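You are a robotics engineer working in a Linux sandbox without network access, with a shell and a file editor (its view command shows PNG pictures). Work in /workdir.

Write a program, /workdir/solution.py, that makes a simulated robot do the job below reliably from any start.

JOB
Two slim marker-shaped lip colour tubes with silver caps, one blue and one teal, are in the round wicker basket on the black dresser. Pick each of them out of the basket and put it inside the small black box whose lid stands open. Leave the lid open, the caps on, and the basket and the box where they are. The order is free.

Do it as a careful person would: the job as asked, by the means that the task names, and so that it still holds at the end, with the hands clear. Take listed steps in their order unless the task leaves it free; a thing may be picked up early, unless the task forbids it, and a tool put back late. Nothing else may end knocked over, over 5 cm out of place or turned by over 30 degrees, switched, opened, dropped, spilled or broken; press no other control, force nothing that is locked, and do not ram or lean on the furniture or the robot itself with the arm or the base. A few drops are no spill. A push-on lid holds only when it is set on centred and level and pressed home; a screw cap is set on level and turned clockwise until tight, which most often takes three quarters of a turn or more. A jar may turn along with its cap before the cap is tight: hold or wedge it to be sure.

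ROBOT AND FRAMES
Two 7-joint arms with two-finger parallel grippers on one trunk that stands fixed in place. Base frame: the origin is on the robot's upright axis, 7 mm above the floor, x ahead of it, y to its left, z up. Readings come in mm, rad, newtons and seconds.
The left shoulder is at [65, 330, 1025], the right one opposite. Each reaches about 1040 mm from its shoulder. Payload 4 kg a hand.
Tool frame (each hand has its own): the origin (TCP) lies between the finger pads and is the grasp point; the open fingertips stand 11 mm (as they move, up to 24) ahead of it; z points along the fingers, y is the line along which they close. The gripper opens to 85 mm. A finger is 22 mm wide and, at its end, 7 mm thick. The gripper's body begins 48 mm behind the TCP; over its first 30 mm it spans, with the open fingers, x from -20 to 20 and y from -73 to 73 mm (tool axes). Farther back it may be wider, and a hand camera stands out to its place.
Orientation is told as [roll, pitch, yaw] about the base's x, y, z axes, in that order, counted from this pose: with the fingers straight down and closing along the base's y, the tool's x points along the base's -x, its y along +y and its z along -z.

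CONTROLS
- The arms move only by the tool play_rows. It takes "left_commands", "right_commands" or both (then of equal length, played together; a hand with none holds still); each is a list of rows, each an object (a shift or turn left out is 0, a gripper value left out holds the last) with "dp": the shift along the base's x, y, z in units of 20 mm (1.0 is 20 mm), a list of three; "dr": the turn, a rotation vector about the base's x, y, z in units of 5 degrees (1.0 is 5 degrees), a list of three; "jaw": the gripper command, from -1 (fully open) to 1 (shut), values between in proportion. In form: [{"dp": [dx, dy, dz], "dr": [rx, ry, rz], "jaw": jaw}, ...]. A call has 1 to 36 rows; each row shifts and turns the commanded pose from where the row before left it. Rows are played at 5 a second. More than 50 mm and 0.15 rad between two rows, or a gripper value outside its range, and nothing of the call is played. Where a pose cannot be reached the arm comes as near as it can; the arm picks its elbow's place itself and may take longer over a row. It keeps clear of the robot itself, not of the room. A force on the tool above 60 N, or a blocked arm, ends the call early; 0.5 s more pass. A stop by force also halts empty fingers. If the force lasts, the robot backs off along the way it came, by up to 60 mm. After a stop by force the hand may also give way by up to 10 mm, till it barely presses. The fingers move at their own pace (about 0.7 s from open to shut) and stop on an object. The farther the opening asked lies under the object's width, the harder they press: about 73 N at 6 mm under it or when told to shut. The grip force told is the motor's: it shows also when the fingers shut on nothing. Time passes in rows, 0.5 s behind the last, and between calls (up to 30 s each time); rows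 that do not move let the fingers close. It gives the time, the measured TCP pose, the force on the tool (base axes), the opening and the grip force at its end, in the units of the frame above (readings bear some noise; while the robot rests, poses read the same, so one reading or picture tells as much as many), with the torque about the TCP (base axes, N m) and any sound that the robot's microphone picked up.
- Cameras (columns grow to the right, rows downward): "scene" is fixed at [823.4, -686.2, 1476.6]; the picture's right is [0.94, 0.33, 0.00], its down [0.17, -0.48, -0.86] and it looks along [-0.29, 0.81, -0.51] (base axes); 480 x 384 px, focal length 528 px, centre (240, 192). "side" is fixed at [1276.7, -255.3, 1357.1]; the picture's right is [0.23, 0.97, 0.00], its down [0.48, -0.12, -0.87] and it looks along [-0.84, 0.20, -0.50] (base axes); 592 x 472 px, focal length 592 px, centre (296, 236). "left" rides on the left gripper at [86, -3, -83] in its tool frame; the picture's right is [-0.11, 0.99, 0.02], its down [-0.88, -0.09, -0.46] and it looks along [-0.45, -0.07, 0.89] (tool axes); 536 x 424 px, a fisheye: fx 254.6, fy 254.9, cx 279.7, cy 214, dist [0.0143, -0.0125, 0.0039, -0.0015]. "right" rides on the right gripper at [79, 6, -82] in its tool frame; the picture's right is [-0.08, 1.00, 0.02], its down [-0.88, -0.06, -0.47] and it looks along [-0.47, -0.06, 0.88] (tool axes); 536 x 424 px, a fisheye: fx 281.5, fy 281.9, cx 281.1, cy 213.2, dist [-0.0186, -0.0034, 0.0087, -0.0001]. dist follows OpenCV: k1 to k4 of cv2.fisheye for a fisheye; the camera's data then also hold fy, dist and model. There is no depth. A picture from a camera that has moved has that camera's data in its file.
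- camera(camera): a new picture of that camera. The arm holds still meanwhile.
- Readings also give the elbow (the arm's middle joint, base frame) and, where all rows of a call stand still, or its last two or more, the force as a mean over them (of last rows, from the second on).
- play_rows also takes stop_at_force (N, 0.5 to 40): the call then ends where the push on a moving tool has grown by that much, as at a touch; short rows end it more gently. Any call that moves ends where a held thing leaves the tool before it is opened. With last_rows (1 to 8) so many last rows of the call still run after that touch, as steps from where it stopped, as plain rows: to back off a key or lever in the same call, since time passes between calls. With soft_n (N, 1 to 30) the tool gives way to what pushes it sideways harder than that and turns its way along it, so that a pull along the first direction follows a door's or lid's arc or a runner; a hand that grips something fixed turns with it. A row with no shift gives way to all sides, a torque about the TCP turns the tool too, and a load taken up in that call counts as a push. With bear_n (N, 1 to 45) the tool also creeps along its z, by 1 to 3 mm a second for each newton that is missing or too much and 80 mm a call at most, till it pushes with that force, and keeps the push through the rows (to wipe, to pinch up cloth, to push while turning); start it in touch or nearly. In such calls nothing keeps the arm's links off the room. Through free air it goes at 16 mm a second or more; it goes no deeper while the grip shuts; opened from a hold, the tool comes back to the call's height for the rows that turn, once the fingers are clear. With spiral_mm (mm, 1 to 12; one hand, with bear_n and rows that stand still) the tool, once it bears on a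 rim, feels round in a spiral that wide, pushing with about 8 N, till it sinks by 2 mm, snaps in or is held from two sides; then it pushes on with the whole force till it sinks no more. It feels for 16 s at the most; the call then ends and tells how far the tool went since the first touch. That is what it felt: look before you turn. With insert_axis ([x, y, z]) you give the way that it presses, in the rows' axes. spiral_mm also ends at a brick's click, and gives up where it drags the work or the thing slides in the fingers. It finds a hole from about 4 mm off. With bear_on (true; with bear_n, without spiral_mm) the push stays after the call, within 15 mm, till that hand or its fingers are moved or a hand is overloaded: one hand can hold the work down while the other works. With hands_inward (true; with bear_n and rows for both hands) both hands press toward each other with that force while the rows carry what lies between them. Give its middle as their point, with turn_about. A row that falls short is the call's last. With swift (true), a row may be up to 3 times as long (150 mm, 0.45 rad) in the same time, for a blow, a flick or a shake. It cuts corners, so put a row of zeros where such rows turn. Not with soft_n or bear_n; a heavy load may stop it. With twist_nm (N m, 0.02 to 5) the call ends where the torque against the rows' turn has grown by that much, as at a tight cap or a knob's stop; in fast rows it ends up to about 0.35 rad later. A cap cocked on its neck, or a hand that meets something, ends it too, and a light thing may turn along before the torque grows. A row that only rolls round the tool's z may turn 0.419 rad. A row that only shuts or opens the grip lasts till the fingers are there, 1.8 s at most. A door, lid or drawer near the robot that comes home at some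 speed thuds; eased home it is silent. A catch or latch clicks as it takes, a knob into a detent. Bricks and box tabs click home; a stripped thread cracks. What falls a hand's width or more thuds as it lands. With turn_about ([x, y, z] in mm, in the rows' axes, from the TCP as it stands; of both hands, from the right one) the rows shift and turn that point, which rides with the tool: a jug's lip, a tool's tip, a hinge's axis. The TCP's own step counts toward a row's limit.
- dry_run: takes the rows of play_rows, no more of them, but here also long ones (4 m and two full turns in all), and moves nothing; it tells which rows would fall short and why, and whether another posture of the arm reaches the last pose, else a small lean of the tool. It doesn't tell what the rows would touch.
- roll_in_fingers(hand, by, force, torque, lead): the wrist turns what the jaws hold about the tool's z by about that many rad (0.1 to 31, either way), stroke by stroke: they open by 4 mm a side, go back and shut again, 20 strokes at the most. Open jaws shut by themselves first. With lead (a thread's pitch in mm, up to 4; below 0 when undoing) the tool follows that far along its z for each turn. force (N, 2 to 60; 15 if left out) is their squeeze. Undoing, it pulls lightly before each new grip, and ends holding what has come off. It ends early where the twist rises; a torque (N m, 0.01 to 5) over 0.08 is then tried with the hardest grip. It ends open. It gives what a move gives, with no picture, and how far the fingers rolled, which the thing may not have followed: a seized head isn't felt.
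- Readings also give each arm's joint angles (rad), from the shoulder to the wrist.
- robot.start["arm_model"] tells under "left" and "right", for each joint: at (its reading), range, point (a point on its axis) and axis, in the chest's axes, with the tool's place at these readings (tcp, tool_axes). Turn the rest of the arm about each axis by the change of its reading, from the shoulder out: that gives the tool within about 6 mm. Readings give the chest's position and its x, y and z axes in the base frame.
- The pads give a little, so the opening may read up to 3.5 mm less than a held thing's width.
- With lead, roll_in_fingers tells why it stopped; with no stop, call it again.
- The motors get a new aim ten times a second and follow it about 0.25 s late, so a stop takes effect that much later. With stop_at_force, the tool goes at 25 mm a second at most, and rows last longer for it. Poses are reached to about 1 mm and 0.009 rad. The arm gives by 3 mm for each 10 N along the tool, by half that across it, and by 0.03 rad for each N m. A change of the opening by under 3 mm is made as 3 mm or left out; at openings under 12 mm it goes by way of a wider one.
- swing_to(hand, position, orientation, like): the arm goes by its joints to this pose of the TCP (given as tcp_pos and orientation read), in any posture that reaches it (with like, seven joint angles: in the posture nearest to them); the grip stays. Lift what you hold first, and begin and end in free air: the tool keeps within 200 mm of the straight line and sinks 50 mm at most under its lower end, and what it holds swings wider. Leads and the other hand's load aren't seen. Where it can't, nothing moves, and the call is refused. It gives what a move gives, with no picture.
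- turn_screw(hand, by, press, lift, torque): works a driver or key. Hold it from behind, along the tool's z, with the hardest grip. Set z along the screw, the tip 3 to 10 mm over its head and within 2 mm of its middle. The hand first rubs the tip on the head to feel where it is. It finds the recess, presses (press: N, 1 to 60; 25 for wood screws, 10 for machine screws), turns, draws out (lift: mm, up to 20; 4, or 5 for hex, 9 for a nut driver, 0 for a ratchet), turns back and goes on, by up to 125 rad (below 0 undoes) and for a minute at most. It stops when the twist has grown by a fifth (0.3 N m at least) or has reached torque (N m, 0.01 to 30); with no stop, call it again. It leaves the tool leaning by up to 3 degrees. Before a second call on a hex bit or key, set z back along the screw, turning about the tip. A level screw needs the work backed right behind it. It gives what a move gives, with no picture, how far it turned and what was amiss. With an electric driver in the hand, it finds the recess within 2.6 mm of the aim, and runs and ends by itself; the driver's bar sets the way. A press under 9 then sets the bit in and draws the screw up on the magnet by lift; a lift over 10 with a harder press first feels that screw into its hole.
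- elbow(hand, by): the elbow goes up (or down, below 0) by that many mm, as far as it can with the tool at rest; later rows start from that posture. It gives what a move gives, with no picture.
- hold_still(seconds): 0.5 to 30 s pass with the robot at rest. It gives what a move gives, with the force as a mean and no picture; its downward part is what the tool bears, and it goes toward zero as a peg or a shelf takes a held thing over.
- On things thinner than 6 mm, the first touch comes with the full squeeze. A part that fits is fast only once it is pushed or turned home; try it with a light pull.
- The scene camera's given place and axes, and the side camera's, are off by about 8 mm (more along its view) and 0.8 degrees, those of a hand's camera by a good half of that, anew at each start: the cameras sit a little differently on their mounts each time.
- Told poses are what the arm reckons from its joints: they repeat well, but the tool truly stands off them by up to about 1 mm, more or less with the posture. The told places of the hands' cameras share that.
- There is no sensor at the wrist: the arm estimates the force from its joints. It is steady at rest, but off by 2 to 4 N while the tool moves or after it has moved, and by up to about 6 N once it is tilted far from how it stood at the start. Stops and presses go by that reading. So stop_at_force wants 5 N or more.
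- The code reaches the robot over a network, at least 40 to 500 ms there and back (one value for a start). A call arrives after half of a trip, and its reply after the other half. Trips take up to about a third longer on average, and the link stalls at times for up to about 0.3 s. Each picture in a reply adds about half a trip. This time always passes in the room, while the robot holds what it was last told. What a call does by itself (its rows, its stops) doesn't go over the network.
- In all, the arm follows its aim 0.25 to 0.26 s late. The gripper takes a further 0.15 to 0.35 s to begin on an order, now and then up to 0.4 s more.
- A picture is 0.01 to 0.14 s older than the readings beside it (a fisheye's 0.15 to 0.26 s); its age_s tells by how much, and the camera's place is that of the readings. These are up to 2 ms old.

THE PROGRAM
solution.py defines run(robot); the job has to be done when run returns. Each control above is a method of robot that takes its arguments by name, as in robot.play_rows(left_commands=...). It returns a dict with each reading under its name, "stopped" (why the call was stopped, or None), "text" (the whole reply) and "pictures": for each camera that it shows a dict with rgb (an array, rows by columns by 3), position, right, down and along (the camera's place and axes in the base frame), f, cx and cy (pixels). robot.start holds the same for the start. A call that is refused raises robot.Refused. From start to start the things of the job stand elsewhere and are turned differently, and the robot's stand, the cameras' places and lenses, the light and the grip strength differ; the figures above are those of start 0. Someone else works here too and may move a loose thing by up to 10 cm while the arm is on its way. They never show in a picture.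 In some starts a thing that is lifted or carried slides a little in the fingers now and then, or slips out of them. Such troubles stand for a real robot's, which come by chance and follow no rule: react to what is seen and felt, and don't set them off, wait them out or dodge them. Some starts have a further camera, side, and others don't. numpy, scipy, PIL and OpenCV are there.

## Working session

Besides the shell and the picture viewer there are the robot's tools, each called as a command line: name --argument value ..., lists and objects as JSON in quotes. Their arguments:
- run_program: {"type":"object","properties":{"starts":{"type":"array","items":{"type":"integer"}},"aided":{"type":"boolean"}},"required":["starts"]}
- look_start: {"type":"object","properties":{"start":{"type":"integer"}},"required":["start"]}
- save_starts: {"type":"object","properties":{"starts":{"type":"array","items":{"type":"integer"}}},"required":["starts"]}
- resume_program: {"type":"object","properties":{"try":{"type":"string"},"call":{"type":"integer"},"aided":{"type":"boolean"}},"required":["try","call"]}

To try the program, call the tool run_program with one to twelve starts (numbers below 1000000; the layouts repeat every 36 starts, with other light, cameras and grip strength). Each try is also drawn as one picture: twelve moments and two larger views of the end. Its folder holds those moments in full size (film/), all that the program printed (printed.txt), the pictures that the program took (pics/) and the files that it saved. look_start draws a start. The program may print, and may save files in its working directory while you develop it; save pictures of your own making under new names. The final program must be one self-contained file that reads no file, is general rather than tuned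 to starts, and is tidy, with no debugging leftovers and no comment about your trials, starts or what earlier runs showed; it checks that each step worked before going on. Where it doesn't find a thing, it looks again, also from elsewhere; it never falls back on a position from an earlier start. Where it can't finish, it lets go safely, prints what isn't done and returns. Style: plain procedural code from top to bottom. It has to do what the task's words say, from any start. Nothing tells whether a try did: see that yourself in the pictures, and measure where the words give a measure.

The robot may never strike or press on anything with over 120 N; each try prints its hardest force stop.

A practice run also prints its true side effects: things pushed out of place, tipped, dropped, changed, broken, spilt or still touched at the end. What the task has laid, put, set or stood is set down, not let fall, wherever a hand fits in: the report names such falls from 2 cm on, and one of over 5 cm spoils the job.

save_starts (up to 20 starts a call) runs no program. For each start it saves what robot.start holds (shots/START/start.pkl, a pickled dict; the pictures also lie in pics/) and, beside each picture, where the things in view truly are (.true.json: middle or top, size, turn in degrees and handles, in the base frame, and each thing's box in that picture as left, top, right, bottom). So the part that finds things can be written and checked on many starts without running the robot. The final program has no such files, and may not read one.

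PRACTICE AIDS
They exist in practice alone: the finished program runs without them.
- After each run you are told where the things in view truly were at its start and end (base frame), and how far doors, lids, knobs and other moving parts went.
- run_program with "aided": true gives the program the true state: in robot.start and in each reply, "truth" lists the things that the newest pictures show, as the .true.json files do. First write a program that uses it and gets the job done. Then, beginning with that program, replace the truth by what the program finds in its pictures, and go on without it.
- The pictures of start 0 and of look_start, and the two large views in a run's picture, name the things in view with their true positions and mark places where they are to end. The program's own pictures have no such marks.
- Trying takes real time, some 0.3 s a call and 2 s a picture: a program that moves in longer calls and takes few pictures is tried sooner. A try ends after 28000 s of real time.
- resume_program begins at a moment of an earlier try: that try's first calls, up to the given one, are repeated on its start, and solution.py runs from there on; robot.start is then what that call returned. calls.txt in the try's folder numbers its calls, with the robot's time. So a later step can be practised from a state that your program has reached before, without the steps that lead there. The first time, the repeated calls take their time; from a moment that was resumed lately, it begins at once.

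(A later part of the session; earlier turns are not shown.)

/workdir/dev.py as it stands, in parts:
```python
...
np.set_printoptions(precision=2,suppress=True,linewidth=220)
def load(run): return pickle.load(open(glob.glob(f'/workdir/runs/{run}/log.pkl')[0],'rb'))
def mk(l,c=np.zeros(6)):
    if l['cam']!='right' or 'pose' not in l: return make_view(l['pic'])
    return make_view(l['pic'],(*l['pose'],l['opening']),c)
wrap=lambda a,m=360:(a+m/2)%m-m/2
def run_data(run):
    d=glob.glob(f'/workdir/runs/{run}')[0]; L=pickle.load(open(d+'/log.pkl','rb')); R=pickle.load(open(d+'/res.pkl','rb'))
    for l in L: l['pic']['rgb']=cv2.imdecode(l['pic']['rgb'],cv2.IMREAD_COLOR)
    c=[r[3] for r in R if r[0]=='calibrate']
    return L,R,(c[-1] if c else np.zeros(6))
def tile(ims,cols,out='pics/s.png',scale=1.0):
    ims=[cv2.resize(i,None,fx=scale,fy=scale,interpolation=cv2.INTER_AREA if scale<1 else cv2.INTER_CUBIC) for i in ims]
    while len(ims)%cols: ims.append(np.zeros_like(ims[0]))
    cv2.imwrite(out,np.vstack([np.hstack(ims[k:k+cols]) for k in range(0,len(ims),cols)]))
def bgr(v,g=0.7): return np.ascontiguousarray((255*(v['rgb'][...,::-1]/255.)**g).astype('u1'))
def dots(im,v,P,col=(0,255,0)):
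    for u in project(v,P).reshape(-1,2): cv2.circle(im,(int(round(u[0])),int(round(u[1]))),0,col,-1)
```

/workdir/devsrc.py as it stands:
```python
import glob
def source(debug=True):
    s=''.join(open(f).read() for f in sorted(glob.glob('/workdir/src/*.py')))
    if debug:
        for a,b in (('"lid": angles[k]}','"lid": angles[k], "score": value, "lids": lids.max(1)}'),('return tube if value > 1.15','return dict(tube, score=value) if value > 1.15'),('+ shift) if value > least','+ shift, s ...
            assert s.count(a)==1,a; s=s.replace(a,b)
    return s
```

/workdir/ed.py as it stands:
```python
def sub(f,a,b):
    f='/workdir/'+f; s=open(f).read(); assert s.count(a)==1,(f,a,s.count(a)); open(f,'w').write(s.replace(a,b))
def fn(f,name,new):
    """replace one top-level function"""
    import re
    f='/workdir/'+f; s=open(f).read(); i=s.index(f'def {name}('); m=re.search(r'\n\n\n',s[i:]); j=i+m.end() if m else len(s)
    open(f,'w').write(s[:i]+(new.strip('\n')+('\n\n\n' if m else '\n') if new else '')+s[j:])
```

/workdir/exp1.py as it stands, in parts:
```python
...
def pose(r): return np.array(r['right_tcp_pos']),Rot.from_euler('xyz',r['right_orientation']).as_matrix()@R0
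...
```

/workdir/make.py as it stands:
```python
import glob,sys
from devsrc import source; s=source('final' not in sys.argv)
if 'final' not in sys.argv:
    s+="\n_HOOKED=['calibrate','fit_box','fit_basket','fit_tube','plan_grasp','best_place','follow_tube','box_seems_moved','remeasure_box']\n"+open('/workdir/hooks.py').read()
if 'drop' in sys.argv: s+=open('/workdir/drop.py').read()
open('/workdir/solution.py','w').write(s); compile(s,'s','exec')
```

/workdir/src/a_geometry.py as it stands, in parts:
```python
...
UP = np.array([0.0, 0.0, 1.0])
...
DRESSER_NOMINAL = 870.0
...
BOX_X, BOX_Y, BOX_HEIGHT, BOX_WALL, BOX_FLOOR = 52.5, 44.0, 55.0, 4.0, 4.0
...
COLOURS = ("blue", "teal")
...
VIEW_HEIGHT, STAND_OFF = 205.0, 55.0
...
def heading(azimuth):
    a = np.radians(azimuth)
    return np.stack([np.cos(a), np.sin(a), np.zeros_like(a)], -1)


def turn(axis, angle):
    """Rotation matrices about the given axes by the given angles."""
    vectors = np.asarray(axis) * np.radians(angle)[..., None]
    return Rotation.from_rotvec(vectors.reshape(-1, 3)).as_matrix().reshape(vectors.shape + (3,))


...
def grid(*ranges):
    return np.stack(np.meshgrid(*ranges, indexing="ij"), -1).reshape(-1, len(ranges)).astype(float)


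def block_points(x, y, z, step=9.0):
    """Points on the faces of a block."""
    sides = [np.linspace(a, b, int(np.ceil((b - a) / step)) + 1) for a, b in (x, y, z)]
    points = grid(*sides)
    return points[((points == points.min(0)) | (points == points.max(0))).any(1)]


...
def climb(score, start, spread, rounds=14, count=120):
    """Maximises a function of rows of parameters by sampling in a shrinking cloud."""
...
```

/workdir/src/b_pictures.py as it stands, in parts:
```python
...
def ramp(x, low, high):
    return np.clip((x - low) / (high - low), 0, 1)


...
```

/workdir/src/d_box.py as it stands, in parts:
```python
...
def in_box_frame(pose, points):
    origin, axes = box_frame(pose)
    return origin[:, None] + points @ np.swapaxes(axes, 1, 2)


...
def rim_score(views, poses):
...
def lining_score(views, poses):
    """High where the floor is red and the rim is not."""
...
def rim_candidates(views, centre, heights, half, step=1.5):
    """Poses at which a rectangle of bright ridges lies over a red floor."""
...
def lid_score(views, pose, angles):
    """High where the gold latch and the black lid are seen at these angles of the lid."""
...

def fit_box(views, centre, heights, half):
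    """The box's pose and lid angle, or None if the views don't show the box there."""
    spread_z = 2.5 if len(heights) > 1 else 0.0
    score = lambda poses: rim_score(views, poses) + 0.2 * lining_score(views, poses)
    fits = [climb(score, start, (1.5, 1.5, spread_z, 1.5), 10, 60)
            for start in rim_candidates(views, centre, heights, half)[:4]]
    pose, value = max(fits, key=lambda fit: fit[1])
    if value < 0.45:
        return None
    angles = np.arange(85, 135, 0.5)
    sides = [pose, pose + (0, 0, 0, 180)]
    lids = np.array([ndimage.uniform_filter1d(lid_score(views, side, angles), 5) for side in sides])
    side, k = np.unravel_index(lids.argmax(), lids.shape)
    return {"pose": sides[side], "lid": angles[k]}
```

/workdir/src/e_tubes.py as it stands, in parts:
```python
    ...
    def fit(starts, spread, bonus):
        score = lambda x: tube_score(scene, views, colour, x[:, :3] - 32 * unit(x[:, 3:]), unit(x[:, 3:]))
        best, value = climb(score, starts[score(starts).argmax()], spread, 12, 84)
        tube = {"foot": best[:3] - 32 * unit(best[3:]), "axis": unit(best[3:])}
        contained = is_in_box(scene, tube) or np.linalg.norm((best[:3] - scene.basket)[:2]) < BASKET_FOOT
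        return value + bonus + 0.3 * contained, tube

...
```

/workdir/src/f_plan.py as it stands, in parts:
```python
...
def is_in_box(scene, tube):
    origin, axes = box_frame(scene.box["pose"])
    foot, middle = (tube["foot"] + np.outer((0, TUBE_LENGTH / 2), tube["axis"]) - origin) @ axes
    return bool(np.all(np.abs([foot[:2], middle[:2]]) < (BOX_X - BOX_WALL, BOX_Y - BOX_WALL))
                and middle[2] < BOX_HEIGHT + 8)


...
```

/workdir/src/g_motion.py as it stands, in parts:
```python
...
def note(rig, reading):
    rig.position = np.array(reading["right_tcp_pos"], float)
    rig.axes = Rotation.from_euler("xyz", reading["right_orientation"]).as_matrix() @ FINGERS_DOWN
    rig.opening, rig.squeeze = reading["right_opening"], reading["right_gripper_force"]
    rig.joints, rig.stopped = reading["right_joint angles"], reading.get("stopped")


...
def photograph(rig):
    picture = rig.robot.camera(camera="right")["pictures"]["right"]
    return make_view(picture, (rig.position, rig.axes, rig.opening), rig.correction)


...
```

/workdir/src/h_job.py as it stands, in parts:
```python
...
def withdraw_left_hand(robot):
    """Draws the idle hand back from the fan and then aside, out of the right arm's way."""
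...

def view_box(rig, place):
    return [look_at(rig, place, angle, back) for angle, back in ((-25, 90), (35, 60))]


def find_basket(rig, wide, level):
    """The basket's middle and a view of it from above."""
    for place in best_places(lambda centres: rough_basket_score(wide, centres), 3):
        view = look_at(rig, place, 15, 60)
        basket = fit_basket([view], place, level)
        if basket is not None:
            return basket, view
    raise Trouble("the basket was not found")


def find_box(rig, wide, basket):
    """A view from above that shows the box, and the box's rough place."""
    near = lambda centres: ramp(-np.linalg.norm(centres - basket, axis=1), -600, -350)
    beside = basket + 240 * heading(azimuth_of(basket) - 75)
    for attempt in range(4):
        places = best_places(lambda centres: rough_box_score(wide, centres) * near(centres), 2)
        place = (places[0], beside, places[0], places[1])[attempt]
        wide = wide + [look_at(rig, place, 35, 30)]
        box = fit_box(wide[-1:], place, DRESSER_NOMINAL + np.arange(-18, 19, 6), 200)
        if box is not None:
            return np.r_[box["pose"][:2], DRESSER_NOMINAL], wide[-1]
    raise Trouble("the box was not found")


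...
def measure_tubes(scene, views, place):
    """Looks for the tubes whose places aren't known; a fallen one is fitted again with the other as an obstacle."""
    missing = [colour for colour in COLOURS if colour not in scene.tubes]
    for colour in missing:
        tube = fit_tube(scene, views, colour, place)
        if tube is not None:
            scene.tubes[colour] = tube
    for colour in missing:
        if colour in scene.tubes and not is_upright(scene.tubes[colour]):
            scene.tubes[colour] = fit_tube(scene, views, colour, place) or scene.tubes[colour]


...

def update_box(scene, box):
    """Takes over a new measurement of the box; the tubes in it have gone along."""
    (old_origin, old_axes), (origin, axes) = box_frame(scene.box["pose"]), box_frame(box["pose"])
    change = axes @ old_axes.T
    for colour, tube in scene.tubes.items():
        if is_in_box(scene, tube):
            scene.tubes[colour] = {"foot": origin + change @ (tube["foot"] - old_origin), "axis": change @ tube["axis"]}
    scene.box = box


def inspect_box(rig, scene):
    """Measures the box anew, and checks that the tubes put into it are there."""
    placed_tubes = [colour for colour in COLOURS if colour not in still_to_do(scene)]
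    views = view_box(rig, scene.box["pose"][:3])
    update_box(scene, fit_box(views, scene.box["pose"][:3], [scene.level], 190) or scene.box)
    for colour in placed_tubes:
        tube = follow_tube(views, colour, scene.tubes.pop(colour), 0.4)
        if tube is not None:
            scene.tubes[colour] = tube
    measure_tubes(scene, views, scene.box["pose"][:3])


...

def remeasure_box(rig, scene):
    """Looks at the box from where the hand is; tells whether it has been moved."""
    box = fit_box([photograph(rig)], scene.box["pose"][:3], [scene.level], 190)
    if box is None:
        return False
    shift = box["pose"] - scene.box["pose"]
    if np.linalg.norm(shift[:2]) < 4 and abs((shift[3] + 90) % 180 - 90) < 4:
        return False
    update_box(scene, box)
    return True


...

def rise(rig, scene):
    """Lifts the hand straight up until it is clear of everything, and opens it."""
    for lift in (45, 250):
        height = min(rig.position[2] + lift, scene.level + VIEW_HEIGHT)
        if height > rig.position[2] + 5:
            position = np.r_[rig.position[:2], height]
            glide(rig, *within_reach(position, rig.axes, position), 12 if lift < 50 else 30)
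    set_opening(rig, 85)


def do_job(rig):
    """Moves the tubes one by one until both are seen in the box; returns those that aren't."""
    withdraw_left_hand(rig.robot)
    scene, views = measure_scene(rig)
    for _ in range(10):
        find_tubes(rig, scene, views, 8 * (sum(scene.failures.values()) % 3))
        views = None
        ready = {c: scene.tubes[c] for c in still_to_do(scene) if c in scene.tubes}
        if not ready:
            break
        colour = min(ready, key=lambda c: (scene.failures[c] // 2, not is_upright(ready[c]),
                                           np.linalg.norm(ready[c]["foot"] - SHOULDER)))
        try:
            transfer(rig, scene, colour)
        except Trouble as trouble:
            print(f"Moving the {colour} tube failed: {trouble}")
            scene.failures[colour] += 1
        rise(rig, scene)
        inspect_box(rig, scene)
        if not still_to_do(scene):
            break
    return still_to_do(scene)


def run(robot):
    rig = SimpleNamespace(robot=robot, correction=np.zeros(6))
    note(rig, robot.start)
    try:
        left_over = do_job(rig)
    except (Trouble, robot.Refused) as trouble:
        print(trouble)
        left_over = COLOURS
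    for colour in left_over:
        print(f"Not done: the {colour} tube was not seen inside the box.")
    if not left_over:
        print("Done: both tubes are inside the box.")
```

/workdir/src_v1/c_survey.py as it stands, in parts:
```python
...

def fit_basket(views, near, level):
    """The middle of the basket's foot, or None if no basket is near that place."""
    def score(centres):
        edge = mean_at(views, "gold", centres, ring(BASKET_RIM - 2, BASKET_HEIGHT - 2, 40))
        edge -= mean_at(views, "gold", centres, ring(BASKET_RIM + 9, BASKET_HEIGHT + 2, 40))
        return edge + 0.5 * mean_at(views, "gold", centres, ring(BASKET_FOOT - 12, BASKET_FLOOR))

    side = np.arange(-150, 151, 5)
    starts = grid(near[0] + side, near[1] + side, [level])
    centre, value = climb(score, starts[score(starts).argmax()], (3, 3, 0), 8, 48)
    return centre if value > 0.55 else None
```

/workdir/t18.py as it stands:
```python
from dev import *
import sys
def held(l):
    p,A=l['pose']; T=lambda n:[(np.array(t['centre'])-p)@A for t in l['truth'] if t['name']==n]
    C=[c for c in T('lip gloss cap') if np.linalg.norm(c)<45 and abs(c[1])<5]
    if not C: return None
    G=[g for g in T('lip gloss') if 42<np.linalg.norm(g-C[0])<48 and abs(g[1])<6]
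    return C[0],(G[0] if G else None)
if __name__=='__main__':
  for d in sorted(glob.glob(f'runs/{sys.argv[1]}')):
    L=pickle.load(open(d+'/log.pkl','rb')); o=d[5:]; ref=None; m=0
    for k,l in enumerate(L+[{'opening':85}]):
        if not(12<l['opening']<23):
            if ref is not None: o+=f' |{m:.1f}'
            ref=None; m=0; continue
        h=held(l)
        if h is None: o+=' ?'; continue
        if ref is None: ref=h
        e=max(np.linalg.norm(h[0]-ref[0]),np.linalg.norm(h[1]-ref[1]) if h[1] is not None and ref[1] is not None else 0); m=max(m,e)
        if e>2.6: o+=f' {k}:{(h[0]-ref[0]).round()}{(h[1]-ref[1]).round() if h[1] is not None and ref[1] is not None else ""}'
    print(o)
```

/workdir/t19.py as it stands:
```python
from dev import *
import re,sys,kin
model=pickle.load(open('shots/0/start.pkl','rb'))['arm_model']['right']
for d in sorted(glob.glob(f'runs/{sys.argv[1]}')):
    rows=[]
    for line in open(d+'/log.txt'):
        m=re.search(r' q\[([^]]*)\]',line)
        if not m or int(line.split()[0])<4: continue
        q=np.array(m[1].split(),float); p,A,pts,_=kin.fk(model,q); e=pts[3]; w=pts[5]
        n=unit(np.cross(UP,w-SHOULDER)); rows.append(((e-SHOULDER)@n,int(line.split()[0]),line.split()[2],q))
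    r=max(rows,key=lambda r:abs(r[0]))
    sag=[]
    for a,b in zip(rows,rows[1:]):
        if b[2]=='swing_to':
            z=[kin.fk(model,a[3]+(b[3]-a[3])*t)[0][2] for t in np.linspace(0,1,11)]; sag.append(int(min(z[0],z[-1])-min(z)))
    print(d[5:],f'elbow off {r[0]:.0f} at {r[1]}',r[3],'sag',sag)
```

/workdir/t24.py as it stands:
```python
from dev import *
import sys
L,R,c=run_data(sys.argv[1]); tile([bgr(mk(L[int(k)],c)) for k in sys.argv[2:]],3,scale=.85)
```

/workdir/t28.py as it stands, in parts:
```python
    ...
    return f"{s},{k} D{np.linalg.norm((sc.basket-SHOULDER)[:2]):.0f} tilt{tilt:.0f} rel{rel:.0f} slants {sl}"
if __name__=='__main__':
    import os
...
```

View /workdir/runs/010_start122/film.png

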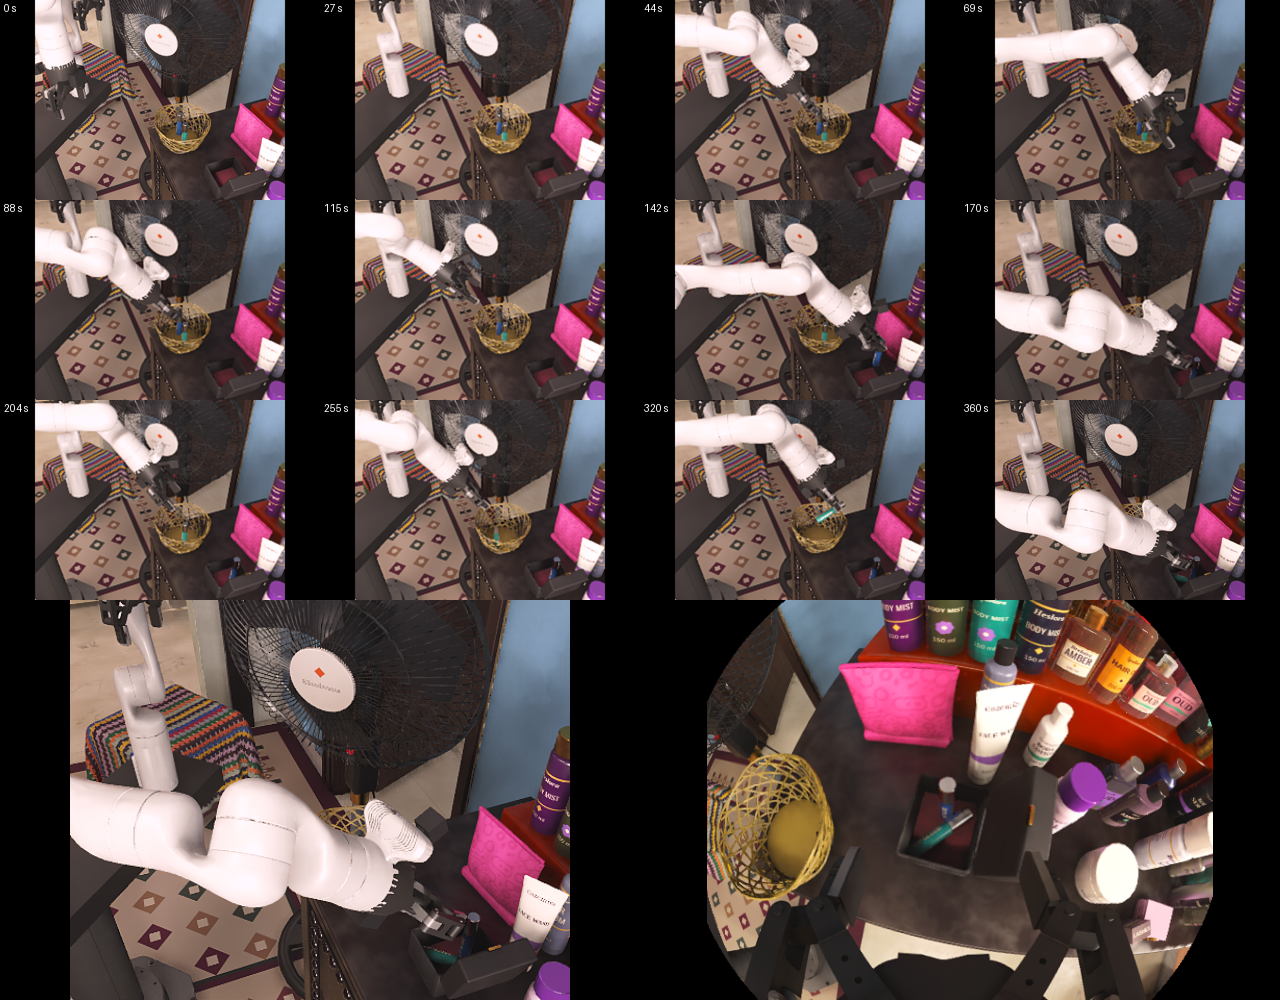

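```bash
cd /workdir && ls start0 start0/pics shots/0/pics; python3 - <<'E'
import json,glob
for f in glob.glob('shots/0/pics/*scene.true.json'):
    d=json.load(open(f))
    T=d if isinstance(d,list) else d.get('things',d)
    if isinstance(d,dict): print([k for k in d])
    for t in T:
        if any(w in str(t.get('name')) for w in ('lip','bangle','wicker')) or 'name' not in t: print(t)
    print(sorted({k for t in T for k in t}))
E
python3 t18.py '010*' | cut -c1-150; python3 t19.py '010*' | sed -E 's/ 0,//g' | cut -c1-200; python3 t24.py 010_start126 4 5 6 7 8 13
```

```text
shots/0/pics:
000_left.json
000_left.png
000_left.true.json
000_right.json
000_right.png
000_right.true.json
000_scene.json
000_scene.png
000_scene.true.json
000_side.json
000_side.png
000_side.true.json

start0:
pics

start0/pics:
000_left.json
000_left.png
000_right.json
000_right.png
000_scene.json
000_scene.png
000_side.json
000_side.png
['time_s', 'things']
{'name': 'lip gloss', 'centre': [640.0, 149.0, 904.0], 'size': [18.0, 18.0, 72.0], 'yaw': -40.0, 'tilt': 0, 'foot_top_z': [868.0, 940.0], 'box': [286, 211, 298, 240]}
{'name': 'bangle box', 'top': [820.0, 15.0, 867.0], 'size': [93.0, 76.0], 'yaw': -121.0}
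{'name': 'lip gloss', 'centre': [678.0, 117.0, 904.0], 'size': [18.0, 18.0, 72.0], 'yaw': -40.0, 'tilt': 0, 'foot_top_z': [868.0, 940.0], 'box': [301, 224, 313, 253]}
{'name': 'lip gloss cap', 'centre': [640.0, 149.0, 949.0], 'size': [18.0, 18.0, 34.0], 'yaw': -40.0, 'tilt': 0, 'foot_top_z': [932.0, 966.0], 'box': [288, 193, 299, 213]}
{'name': 'wicker basket', 'centre': [659.0, 133.0, 911.0], 'size': [190.0, 181.0, 96.0], 'yaw': -40.0, 'tilt': 0, 'foot_top_z': [863.0, 959.0], 'box': [251, 180, 353, 267]}
{'name': 'lip gloss cap', 'centre': [678.0, 117.0, 949.0], 'size': [18.0, 18.0, 34.0], 'yaw': -40.0, 'tilt': 0, 'foot_top_z': [932.0, 966.0], 'box': [304, 206, 315, 226]}
['axis', 'box', 'centre', 'foot_top_z', 'handles', 'moves', 'name', 'now', 'pivot', 'shut_open', 'size', 'tilt', 'top', 'yaw']
010_start117 |0.9 |1.5
010_start118 |1.8 |2.0
010_start119 |0.6 |1.1
010_start120 |1.3 |1.1
010_start121 |0.9 |0.7
010_start122 ? ? ? ? ? ?
010_start123 ? ? ? ? ? ?
010_start124 ? ? ? ? ? ?
010_start125 |0.7 |1.3
010_start126 |0.7 |0.8
010_start127 |0.8 |1.0
010_start128 |1.2 |1.1
010_start117 elbow off 16 at 64 [ 0.68  0.68  0.2   0.85  0.06  1.03 -0.32] sag [0, 5, 4, 10, 5, 4, 5, 4, 2, 1, 3, 2, 5, 5, 2, 1, 2, 5, 3, 3, 1, 3, 3, 1, 1, 3, 2, 6, 2, 3, 2]
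010_start118 elbow off -15 at 119 [ 0.29  0.76 -0.07  1.01  0.08  0.85 -0.07] sag [0, 6, 4, 8, 3, 1, 3, 3, 5, 3, 2, 1, 2, 2, 6, 3, 1, 1, 2, 4, 3, 2, 1, 3, 2, 1, 2, 1, 3, 5, 1, 4, 2, 3]
010_start119 elbow off 35 at 152 [ 0.7   0.77  0.48  0.6  -0.21  1.22 -0.21] sag [0, 6, 3, 9, 6, 2, 2, 6, 4, 2, 5, 8, 2, 5, 2, 2, 2, 2, 1, 4, 3, 1, 1, 1, 5, 6, 1, 1, 1, 2, 2, 2, 4, 3, 1, 2, 2, 6, 2, 1
010_start120 elbow off -25 at 118 [ 0.22  0.7  -0.14  1.16  0.14  0.66 -0.07] sag [0, 5, 3, 9, 6, 2, 7, 2, 1, 2, 1, 8, 1, 3, 2, 2, 1, 4, 4, 3, 2, 2, 2, 5, 3, 1, 1, 3, 3, 2]
010_start121 elbow off 32 at 74 [ 0.55  1.02  0.36  0.69 -0.41  0.79  0.18] sag [0, 7, 2, 9, 5, 5, 1, 5, 4, 2, 1, 2, 4, 6, 3, 6, 1, 4, 4, 1, 1, 2, 2, 4, 4, 2, 1, 5, 2, 0]
010_start122 elbow off 64 at 158 [ 0.77  1.13  0.56  0.83  0.49  0.61 -1.26] sag [0, 7, 3, 9, 6, 1, 1, 1, 1, 3, 7, 3, 1, 1, 2, 4, 6, 1, 3, 1, 1, 2, 1, 1, 4, 3, 3, 1, 1, 5, 4, 2, 3, 5, 1, 4, 4, 3]
010_start123 elbow off 16 at 64 [ 0.66  0.73  0.21  0.79  0.03  1.04 -0.3 ] sag [0, 6, 5, 9, 6, 2, 6, 4, 1, 1, 3, 1, 6, 3, 2, 2, 4, 2, 3, 3, 2, 1, 1, 6, 1, 4, 3, 2]
010_start124 elbow off 28 at 113 [-0.26  0.27  0.38  1.94  0.17  0.52 -0.55] sag [4, 5, 3, 9, 5, 3, 4, 6, 8, 3, 4, 2, 1, 1, 7, 1, 4, 1, 2, 4, 4, 3, 4, 2, 2, 3, 5, 2, 2, 3, 2, 3, 4]
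010_start125 elbow off -24 at 115 [ 0.29  0.96 -0.17  0.69  0.08  0.98  0.13] sag [0, 5, 2, 8, 5, 2, 2, 5, 6, 2, 3, 2, 1, 4, 3, 5, 2, 1, 1, 1, 3, 3, 1, 2, 1, 4, 1, 4, 3, 3]
010_start126 elbow off -17 at 71 [ 0.35  0.96 -0.09  0.84  0.14  0.56 -0.1 ] sag [0, 6, 4, 9, 5, 2, 1, 5, 6, 3, 2, 1, 3, 2, 4, 4, 2, 2, 4, 4, 2, 1, 2, 3, 1, 1, 2, 4, 5, 2, 2]
010_start127 elbow off 36 at 113 [ 0.88  0.9   0.54  0.52 -0.3   1.18 -0.21] sag [6, 3, 9, 5, 1, 3, 4, 8, 2, 1, 2, 5, 5, 2, 2, 4, 3, 4, 3, 1, 1, 1, 2, 6, 3, 4, 1, 3, 4, 4, 3]
010_start128 elbow off 49 at 67 [ 0.84  0.56  0.47  1.13 -0.13  0.9  -0.2 ] sag [0, 5, 3, 11, 6, 1, 1, 4, 3, 4, 2, 2, 1, 8, 2, 1, 4, 1, 4, 3, 4, 3, 1, 4, 3, 2, 7, 5, 4, 2, 2]
```

View /workdir/start0/pics/000_scene.png

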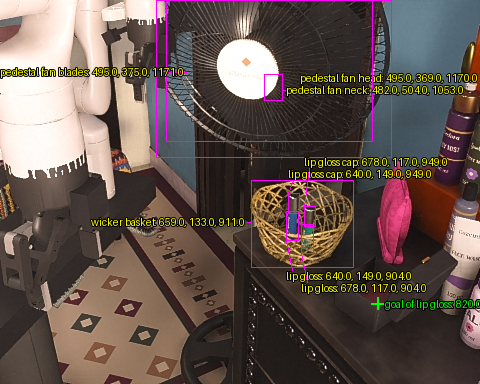

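View /workdir/pics/s.png

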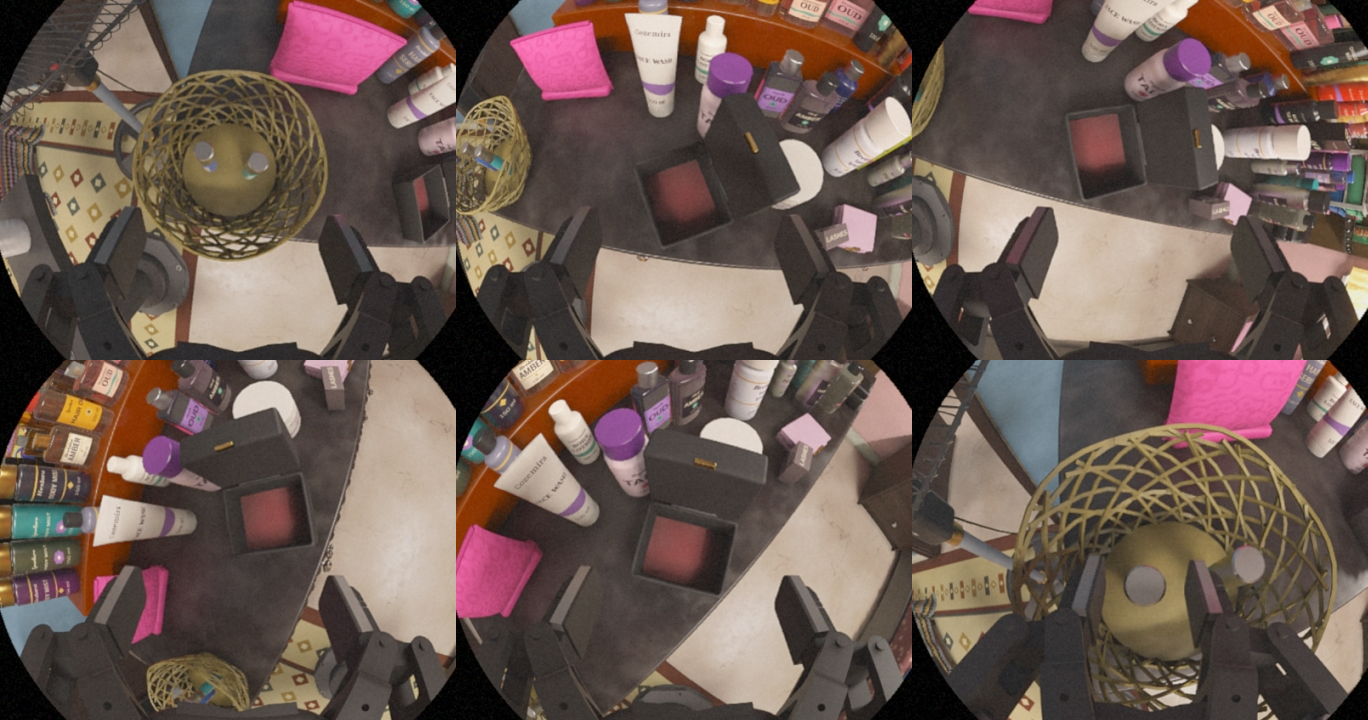

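```bash
cd /workdir && cat > t30.py <<'E'
import devsrc,glob,pickle,time,numpy as np,multiprocessing as mp
import dev
from dev import *
src=devsrc.source(); i=src.index('def fit_box'); j=src.index('\n\n\n',i); exec(src[i:j].replace('value < 0.45','value < -9').replace('"lids":','"red": lining_score(views,pose[None])[0], "lids":'),dev.__dict__); fit_box=dev.fit_box
def one(d):
    L,R,c=run_data(d[5:]); out=[]
    boxes=[r[3] for r in R if r[0]=='fit_box' and r[3] is not None]
    if len(boxes)<2: return out
    B=boxes[1]['pose']; rng=np.random.default_rng(1)
    ks=[k for k,l in enumerate(L) if l['cam']=='right' and any(w in l['tag'] for w in('find_box','remeasure_box','view_box')) ][:4]
    for k in ks:
        v=[mk(L[k],c)]
        b=fit_box(v,B[:3],[B[2]],190); ok=np.linalg.norm(b['pose'][:2]-B[:2])<8 and abs(wrap(b['pose'][3]-B[3]))<8
        out.append((d[5:],k,1 if ok else 2,b['score'],b['lids'].max(),b['red']))
        for a in rng.uniform(0,90)+np.arange(0,360,90):
            C=B[:3]+230*heading(a); b=fit_box(v,C,[B[2]],150)
            if np.linalg.norm(b['pose'][:2]-B[:2])>8: out.append((d[5:],k,0,b['score'],b['lids'].max(),b['red']))
    return out
if __name__=='__main__':
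    D=sorted(glob.glob('runs/00[6-9]*')+glob.glob('runs/01*'))
    r=sum(mp.Pool(2).map(one,D,1),[]); pickle.dump(r,open('boxscores.pkl','wb'))
    for kind in (1,2,0):
        X=np.array([x[3:] for x in r if x[2]==kind]).reshape(-1,3)
        print(kind,len(X))
        if len(X): print(np.percentile(np.c_[X,X[:,0]+.3*X[:,1]],[0,1,5,50,95,99,100],axis=0).T)
    print([x for x in r if x[2]==2])
E
time python3 t30.py
```

```text
1 138
[[0.54 0.57 0.62 0.88 1.03 1.09 1.11]
 [0.83 0.83 1.16 1.44 1.49 1.5  1.5 ]
 [0.32 0.37 0.49 0.64 0.76 0.78 0.79]
 [0.97 0.98 1.05 1.29 1.45 1.51 1.54]]
2 6
[[0.56 0.56 0.57 0.75 1.   1.   1.  ]
 [0.43 0.43 0.44 0.86 1.38 1.4  1.4 ]
 [0.33 0.33 0.35 0.44 0.46 0.46 0.46]
 [0.69 0.7  0.7  1.   1.41 1.41 1.41]]
0 576
[[-0.13 -0.08 -0.04  0.1   0.33  0.46  0.52]
 [ 0.    0.    0.03  0.43  0.88  1.26  1.41]
 [-0.28 -0.23 -0.08  0.06  0.38  0.59  0.71]
 [-0.04 -0.    0.03  0.21  0.51  0.65  0.75]]
[('007_start101', 20, 2, np.float64(0.6122457138076425), np.float64(0.43014347076416015), np.float64(0.4455941276624799)), ('007_start104', 15, 2, np.float64(0.9922867139180501), np.float64(1.4011766624450683), np.float64(0.43340285619099933)), ('007_start104', 17, 2, np.float64(0.9960106486908626), np.float64(1.3102060239068398), np.float64(0.4402211282809731)), ('007_start104', 21, 2, np.float64(0.8865485204313881), np.float64(1.2724094835917157), np.float64(0.3286261623376049)), ('007_start90', 20, 2, np.float64(0.559758472442627), np.float64(0.4506161880493164), np.float64(0.4159817695617676)), ('010_start126', 18, 2, np.float64(0.5844611861556769), np.float64(0.4537548128763834), np.float64(0.46083008162677286))]
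real	0m55.434s
user	1m47.731s
sys	0m0.776s
```

```bash
cd /workdir && cat > /tmp/e.py <<'E'
import sys; sys.path.insert(0,'/workdir')
from ed import *
fn('src/d_box.py','fit_box','''
def fit_box(views, centre, heights, half):
    """The box's pose and lid angle, or None if the views don't show the box there."""
    spread = (1.5, 1.5, 2.5 if len(heights) > 1 else 0.0, 1.5)
    score = lambda poses: rim_score(views, poses) + 0.2 * lining_score(views, poses)
    starts = list(rim_candidates(views, centre, heights, half)[:4])
    crosswise = starts[0] + grid(range(-6, 7), range(-6, 7), [0], [90])
    angles, fits = np.arange(85, 135, 0.5), []
    for start in starts + [crosswise[score(crosswise).argmax()]]:
        pose, value = climb(score, start, spread, 10, 60)
        value += 0.3 * ramp(lining_score(views, pose[None])[0], 0.05, 0.35)
        for side in (pose, pose + (0, 0, 0, 180)):
            lids = ndimage.uniform_filter1d(lid_score(views, side, angles), 5)
            fits.append((value + 0.4 * lids.max(), {"pose": side, "lid": angles[lids.argmax()]}))
    value, box = max(fits, key=lambda fit: fit[0])
    return box if value > 1.05 else None
''')
sub('devsrc.py','''('"lid": angles[k]}','"lid": angles[k], "score": value, "lids": lids.max(1)}')''','''('return box if value','return dict(box, score=value) if value')''')
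E
python3 /tmp/e.py
cat > t30.py <<'E'
import devsrc,glob,pickle,time,numpy as np,multiprocessing as mp
import dev
from dev import *
src=devsrc.source(); i=src.index('def fit_box'); j=src.index('\n\n\n',i); exec(src[i:j].replace('if value > 1.','if value > -9.'),dev.__dict__); fit_box=dev.fit_box
def one(d):
    L,R,c=run_data(d[5:]); out=[]
    boxes=[r[3] for r in R if r[0]=='fit_box' and r[3] is not None]
    if len(boxes)<2 or '007_start104' in d: return out
    B=boxes[1]['pose']; rng=np.random.default_rng(1)
    ks=[k for k,l in enumerate(L) if l['cam']=='right' and any(w in l['tag'] for w in('find_box','remeasure_box','view_box')) ][:6]
    good=lambda b:np.linalg.norm(b['pose'][:2]-B[:2])<8 and abs(wrap(b['pose'][3]-B[3]))<8
    k0=max(k for k in ks if 'find_box' in L[k]['tag']); b=fit_box([mk(L[k],c) for k in range(k0,k0+4)],B[:3],870+np.arange(-25,26,5),130); out.append((d[5:],k0,3 if good(b) else 2,b['score']))
    for k in ks:
        v=[mk(L[k],c)]
        b=fit_box(v,B[:3],[B[2]],190)
        out.append((d[5:],k,1 if good(b) else 2,b['score']))
        for a in rng.uniform(0,90)+np.arange(0,360,90):
            C=B[:3]+230*heading(a); b=fit_box(v,C,[B[2]],150)
            if np.linalg.norm(b['pose'][:2]-B[:2])>8: out.append((d[5:],k,0,b['score'],np.linalg.norm(b['pose'][:2]-B[:2])))
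    return out
if __name__=='__main__':
    D=sorted(glob.glob('runs/00[6-9]*')+glob.glob('runs/01*'))
    r=sum(mp.Pool(2).map(one,D,1),[]); pickle.dump(r,open('boxscores.pkl','wb'))
    for kind in (3,1,2,0):
        X=[x[3] for x in r if x[2]==kind]
        if X: print(kind,len(X),np.percentile(X,[0,1,5,50,95,99,100]))
    print([x for x in r if x[2]==2]); print([(x[0],x[1],round(float(x[3]),2),int(x[4])) for x in sorted(r,key=lambda x:-x[3]) if x[2]==0][:10])
E
time python3 t30.py
```

```text
3 35 [1.31 1.41 1.63 1.78 1.9  1.93 1.95]
1 203 [1.33 1.36 1.43 1.7  1.88 1.93 1.98]
2 1 [1.44 1.44 1.44 1.44 1.44 1.44 1.44]
0 816 [0.   0.06 0.13 0.36 0.81 1.06 1.19]
[('008_start108', 24, 2, np.float64(1.4432658320466678))]
[('010_start121', 5, 1.19, 21), ('007_start101', 5, 1.12, 167), ('008_start110', 5, 1.1, 28), ('010_start118', 5, 1.1, 175), ('009_start115', 5, 1.1, 29), ('010_start124', 18, 1.1, 174), ('009_start109', 5, 1.07, 142), ('010_start124', 18, 1.06, 161), ('007_start101', 20, 1.06, 178), ('008_start110', 5, 1.04, 48)]
real	1m59.400s
user	3m47.818s
sys	0m1.053s
```

```bash
cd /workdir && sed -i 's/return box if value > 1.05/return box if value > 1.15/' src/d_box.py && cat > /tmp/t.py <<'E'
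import sys; sys.path.insert(0,'/workdir')
from dev import *
L,R,c=run_data('008_start108'); print([ (r[1],r[3]['pose']) for r in R if r[0]=='fit_box'][1:]); B=[r[3] for r in R if r[0]=='fit_box'][1]['pose']
v=mk(L[24],c); b=fit_box([v],B[:3],[B[2]],190); print(b,L[24]['tag'])
im=bgr(v); dots(im,v,in_box_frame(b['pose'][None],block_points((-BOX_X,BOX_X),(-BOX_Y,BOX_Y),(55,55),10))[0]); tile([im],1)
E
python3 /tmp/t.py
```

```text
[(11, array([819.5 ,  13.72, 863.95, 239.57])), (16, array([819.5 ,  13.48, 863.95, 239.67])), (25, array([819.42,  13.48, 863.95, 239.33])), (34, array([819.59,  13.65, 863.95, 239.48])), (42, array([819.95,  14.46, 863.95, 239.71])), (47, array([819.82,  13.86, 863.95, 239.73])), (54, array([819.68,  14.64, 863.95, 239.71])), (59, array([819.48,  13.29, 863.95, 239.48]))]
{'pose': array([819.63,  13.34, 863.95,  59.34]), 'lid': np.float64(111.5), 'score': np.float64(1.4432658320466678)} inspect_box/view_box/look_at/photograph
```

View /workdir/pics/s.png

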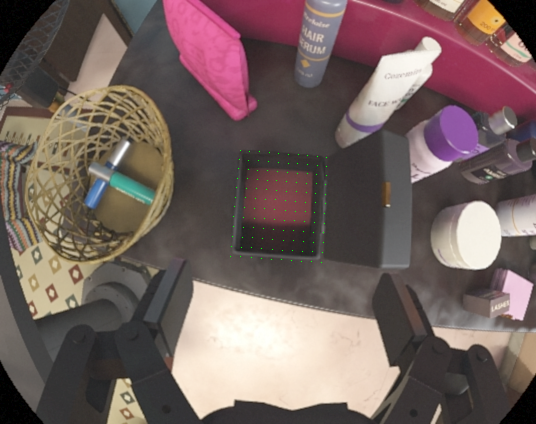

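```bash
cd /workdir && cat > /tmp/e.py <<'E'
import sys; sys.path.insert(0,'/workdir')
from ed import *
fn('src/h_job.py','update_box','''
def remeasure_box(scene, views):
    """Tells whether the box has been moved; if so, takes over its new place, with the tubes that are in it."""
    old = scene.box["pose"]
    box = fit_box(views, old[:3], [scene.level], 190)
    if box is None:
        return False
    shift, swivel = box["pose"][:3] - old[:3], (box["pose"][3] - old[3] + 90) % 180 - 90
    if np.linalg.norm(shift) < 4 and abs(swivel) < 4:
        return False
    change = turn(UP, swivel)
    for tube in scene.tubes.values():
        if is_in_box(scene, tube):
            tube.update(foot=old[:3] + shift + change @ (tube["foot"] - old[:3]), axis=change @ tube["axis"])
    scene.box["pose"] = old + np.r_[shift, swivel]
    return True
''')
s=open('/workdir/src/h_job.py').read(); i=s.index('def remeasure_box(rig'); j=s.index('\n\n\n',i)+3; open('/workdir/src/h_job.py','w').write(s[:i]+s[j:])
sub('src/h_job.py','''    update_box(scene, fit_box(views, scene.box["pose"][:3], [scene.level], 190) or scene.box)''','''    remeasure_box(scene, views)''')
sub('src/h_job.py','''remeasure_box(rig, scene)''','''remeasure_box(scene, [photograph(rig)])''')
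E
python3 /tmp/e.py; python3 make.py
python3 - <<'E'
import sys; sys.path.insert(0,'/workdir')
from dev import *
import re
# margins of all other thresholds over the logged runs
F={'ready':[],'grasp':[],'box':[]}; T=[]
for d in sorted(glob.glob('runs/00[89]*')+glob.glob('runs/01*')):
    L=pickle.load(open(d+'/log.pkl','rb')); R=pickle.load(open(d+'/res.pkl','rb')); last=-9
    for name,n,a,r in R:
        if name=='follow_tube' and r:
            k='box' if 'pick' not in L[n-1]['tag'] else ('grasp' if n==last+1 else 'ready'); last=n if k=='ready' else -9; F[k].append(r['score'])
        if name=='fit_tube' and r: T.append(r['score'])
for k,v in F.items(): print(k,len(v),np.percentile(v,[0,5,50]))
print(np.percentile(T,[0,5,50]))
import dev
src=devsrc.source(); i=src.index('def fit_basket'); j=src.index('\n\n\n',i); exec(src[i:j].replace('return centre if value > 0.55 else None','return centre,value'),dev.__dict__)
P=[];N=[]
for d in sorted(glob.glob('runs/00[6-9]*')+glob.glob('runs/01*')):
    L,R,c=run_data(d[5:]); b=[r for r in R if r[0]=='fit_basket'][0]; v=[mk(L[b[1]-1])]
    if b[3] is None: print('first basket none',d); continue
    P.append(dev.fit_basket(v,b[3],870)[1]); N+=[dev.fit_basket(v,b[3]+300*heading(np.array(a)),870)[1] for a in (0.,90.,180.,270.)]
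print(np.percentile(P,[0,5,50]),np.percentile(N,[50,95,100]))
E
```

```text
ready 54 [0.3  0.36 0.59]
grasp 54 [0.2  0.33 0.46]
box 54 [0.69 0.73 0.81]
[1.17 1.55 1.89]
[0.72 0.81 1.13] [0.22 0.49 0.66]
```

```bash
cd /workdir && cat > /tmp/e.py <<'E'
import sys; sys.path.insert(0,'/workdir')
from ed import *
sub('src/h_job.py','def rise(rig, scene):','def rise(rig, level):')
sub('src/h_job.py','rig.position[2] + lift, scene.level + VIEW_HEIGHT','rig.position[2] + lift, level + VIEW_HEIGHT')
sub('src/h_job.py','        rise(rig, scene)\n','        rise(rig, scene.level)\n')
sub('src/h_job.py','    withdraw_left_hand(rig.robot)\n','')
fn('src/h_job.py','run','''
def run(robot):
    rig = SimpleNamespace(robot=robot, correction=np.zeros(6))
    note(rig, robot.start)
    withdraw_left_hand(robot)
    left_over = COLOURS
    for _ in range(2):
        try:
            left_over = do_job(rig)
        except (Trouble, robot.Refused) as trouble:
            print(f"The work was broken off: {trouble}")
            rise(rig, DRESSER_NOMINAL)
        if not left_over:
            print("Done: both tubes are inside the box.")
            return
    for colour in left_over:
        print(f"Not done: the {colour} tube was not seen inside the box.")
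''')
E
python3 /tmp/e.py; python3 make.py drop; tail -32 src/h_job.py | head -16
```

```text
        if not ready:
            break
        colour = min(ready, key=lambda c: (scene.failures[c] // 2, not is_upright(ready[c]),
                                           np.linalg.norm(ready[c]["foot"] - SHOULDER)))
        try:
            transfer(rig, scene, colour)
        except Trouble as trouble:
            print(f"Moving the {colour} tube failed: {trouble}")
            scene.failures[colour] += 1
        rise(rig, scene.level)
        inspect_box(rig, scene)
        if not still_to_do(scene):
            break
    return still_to_do(scene)
```

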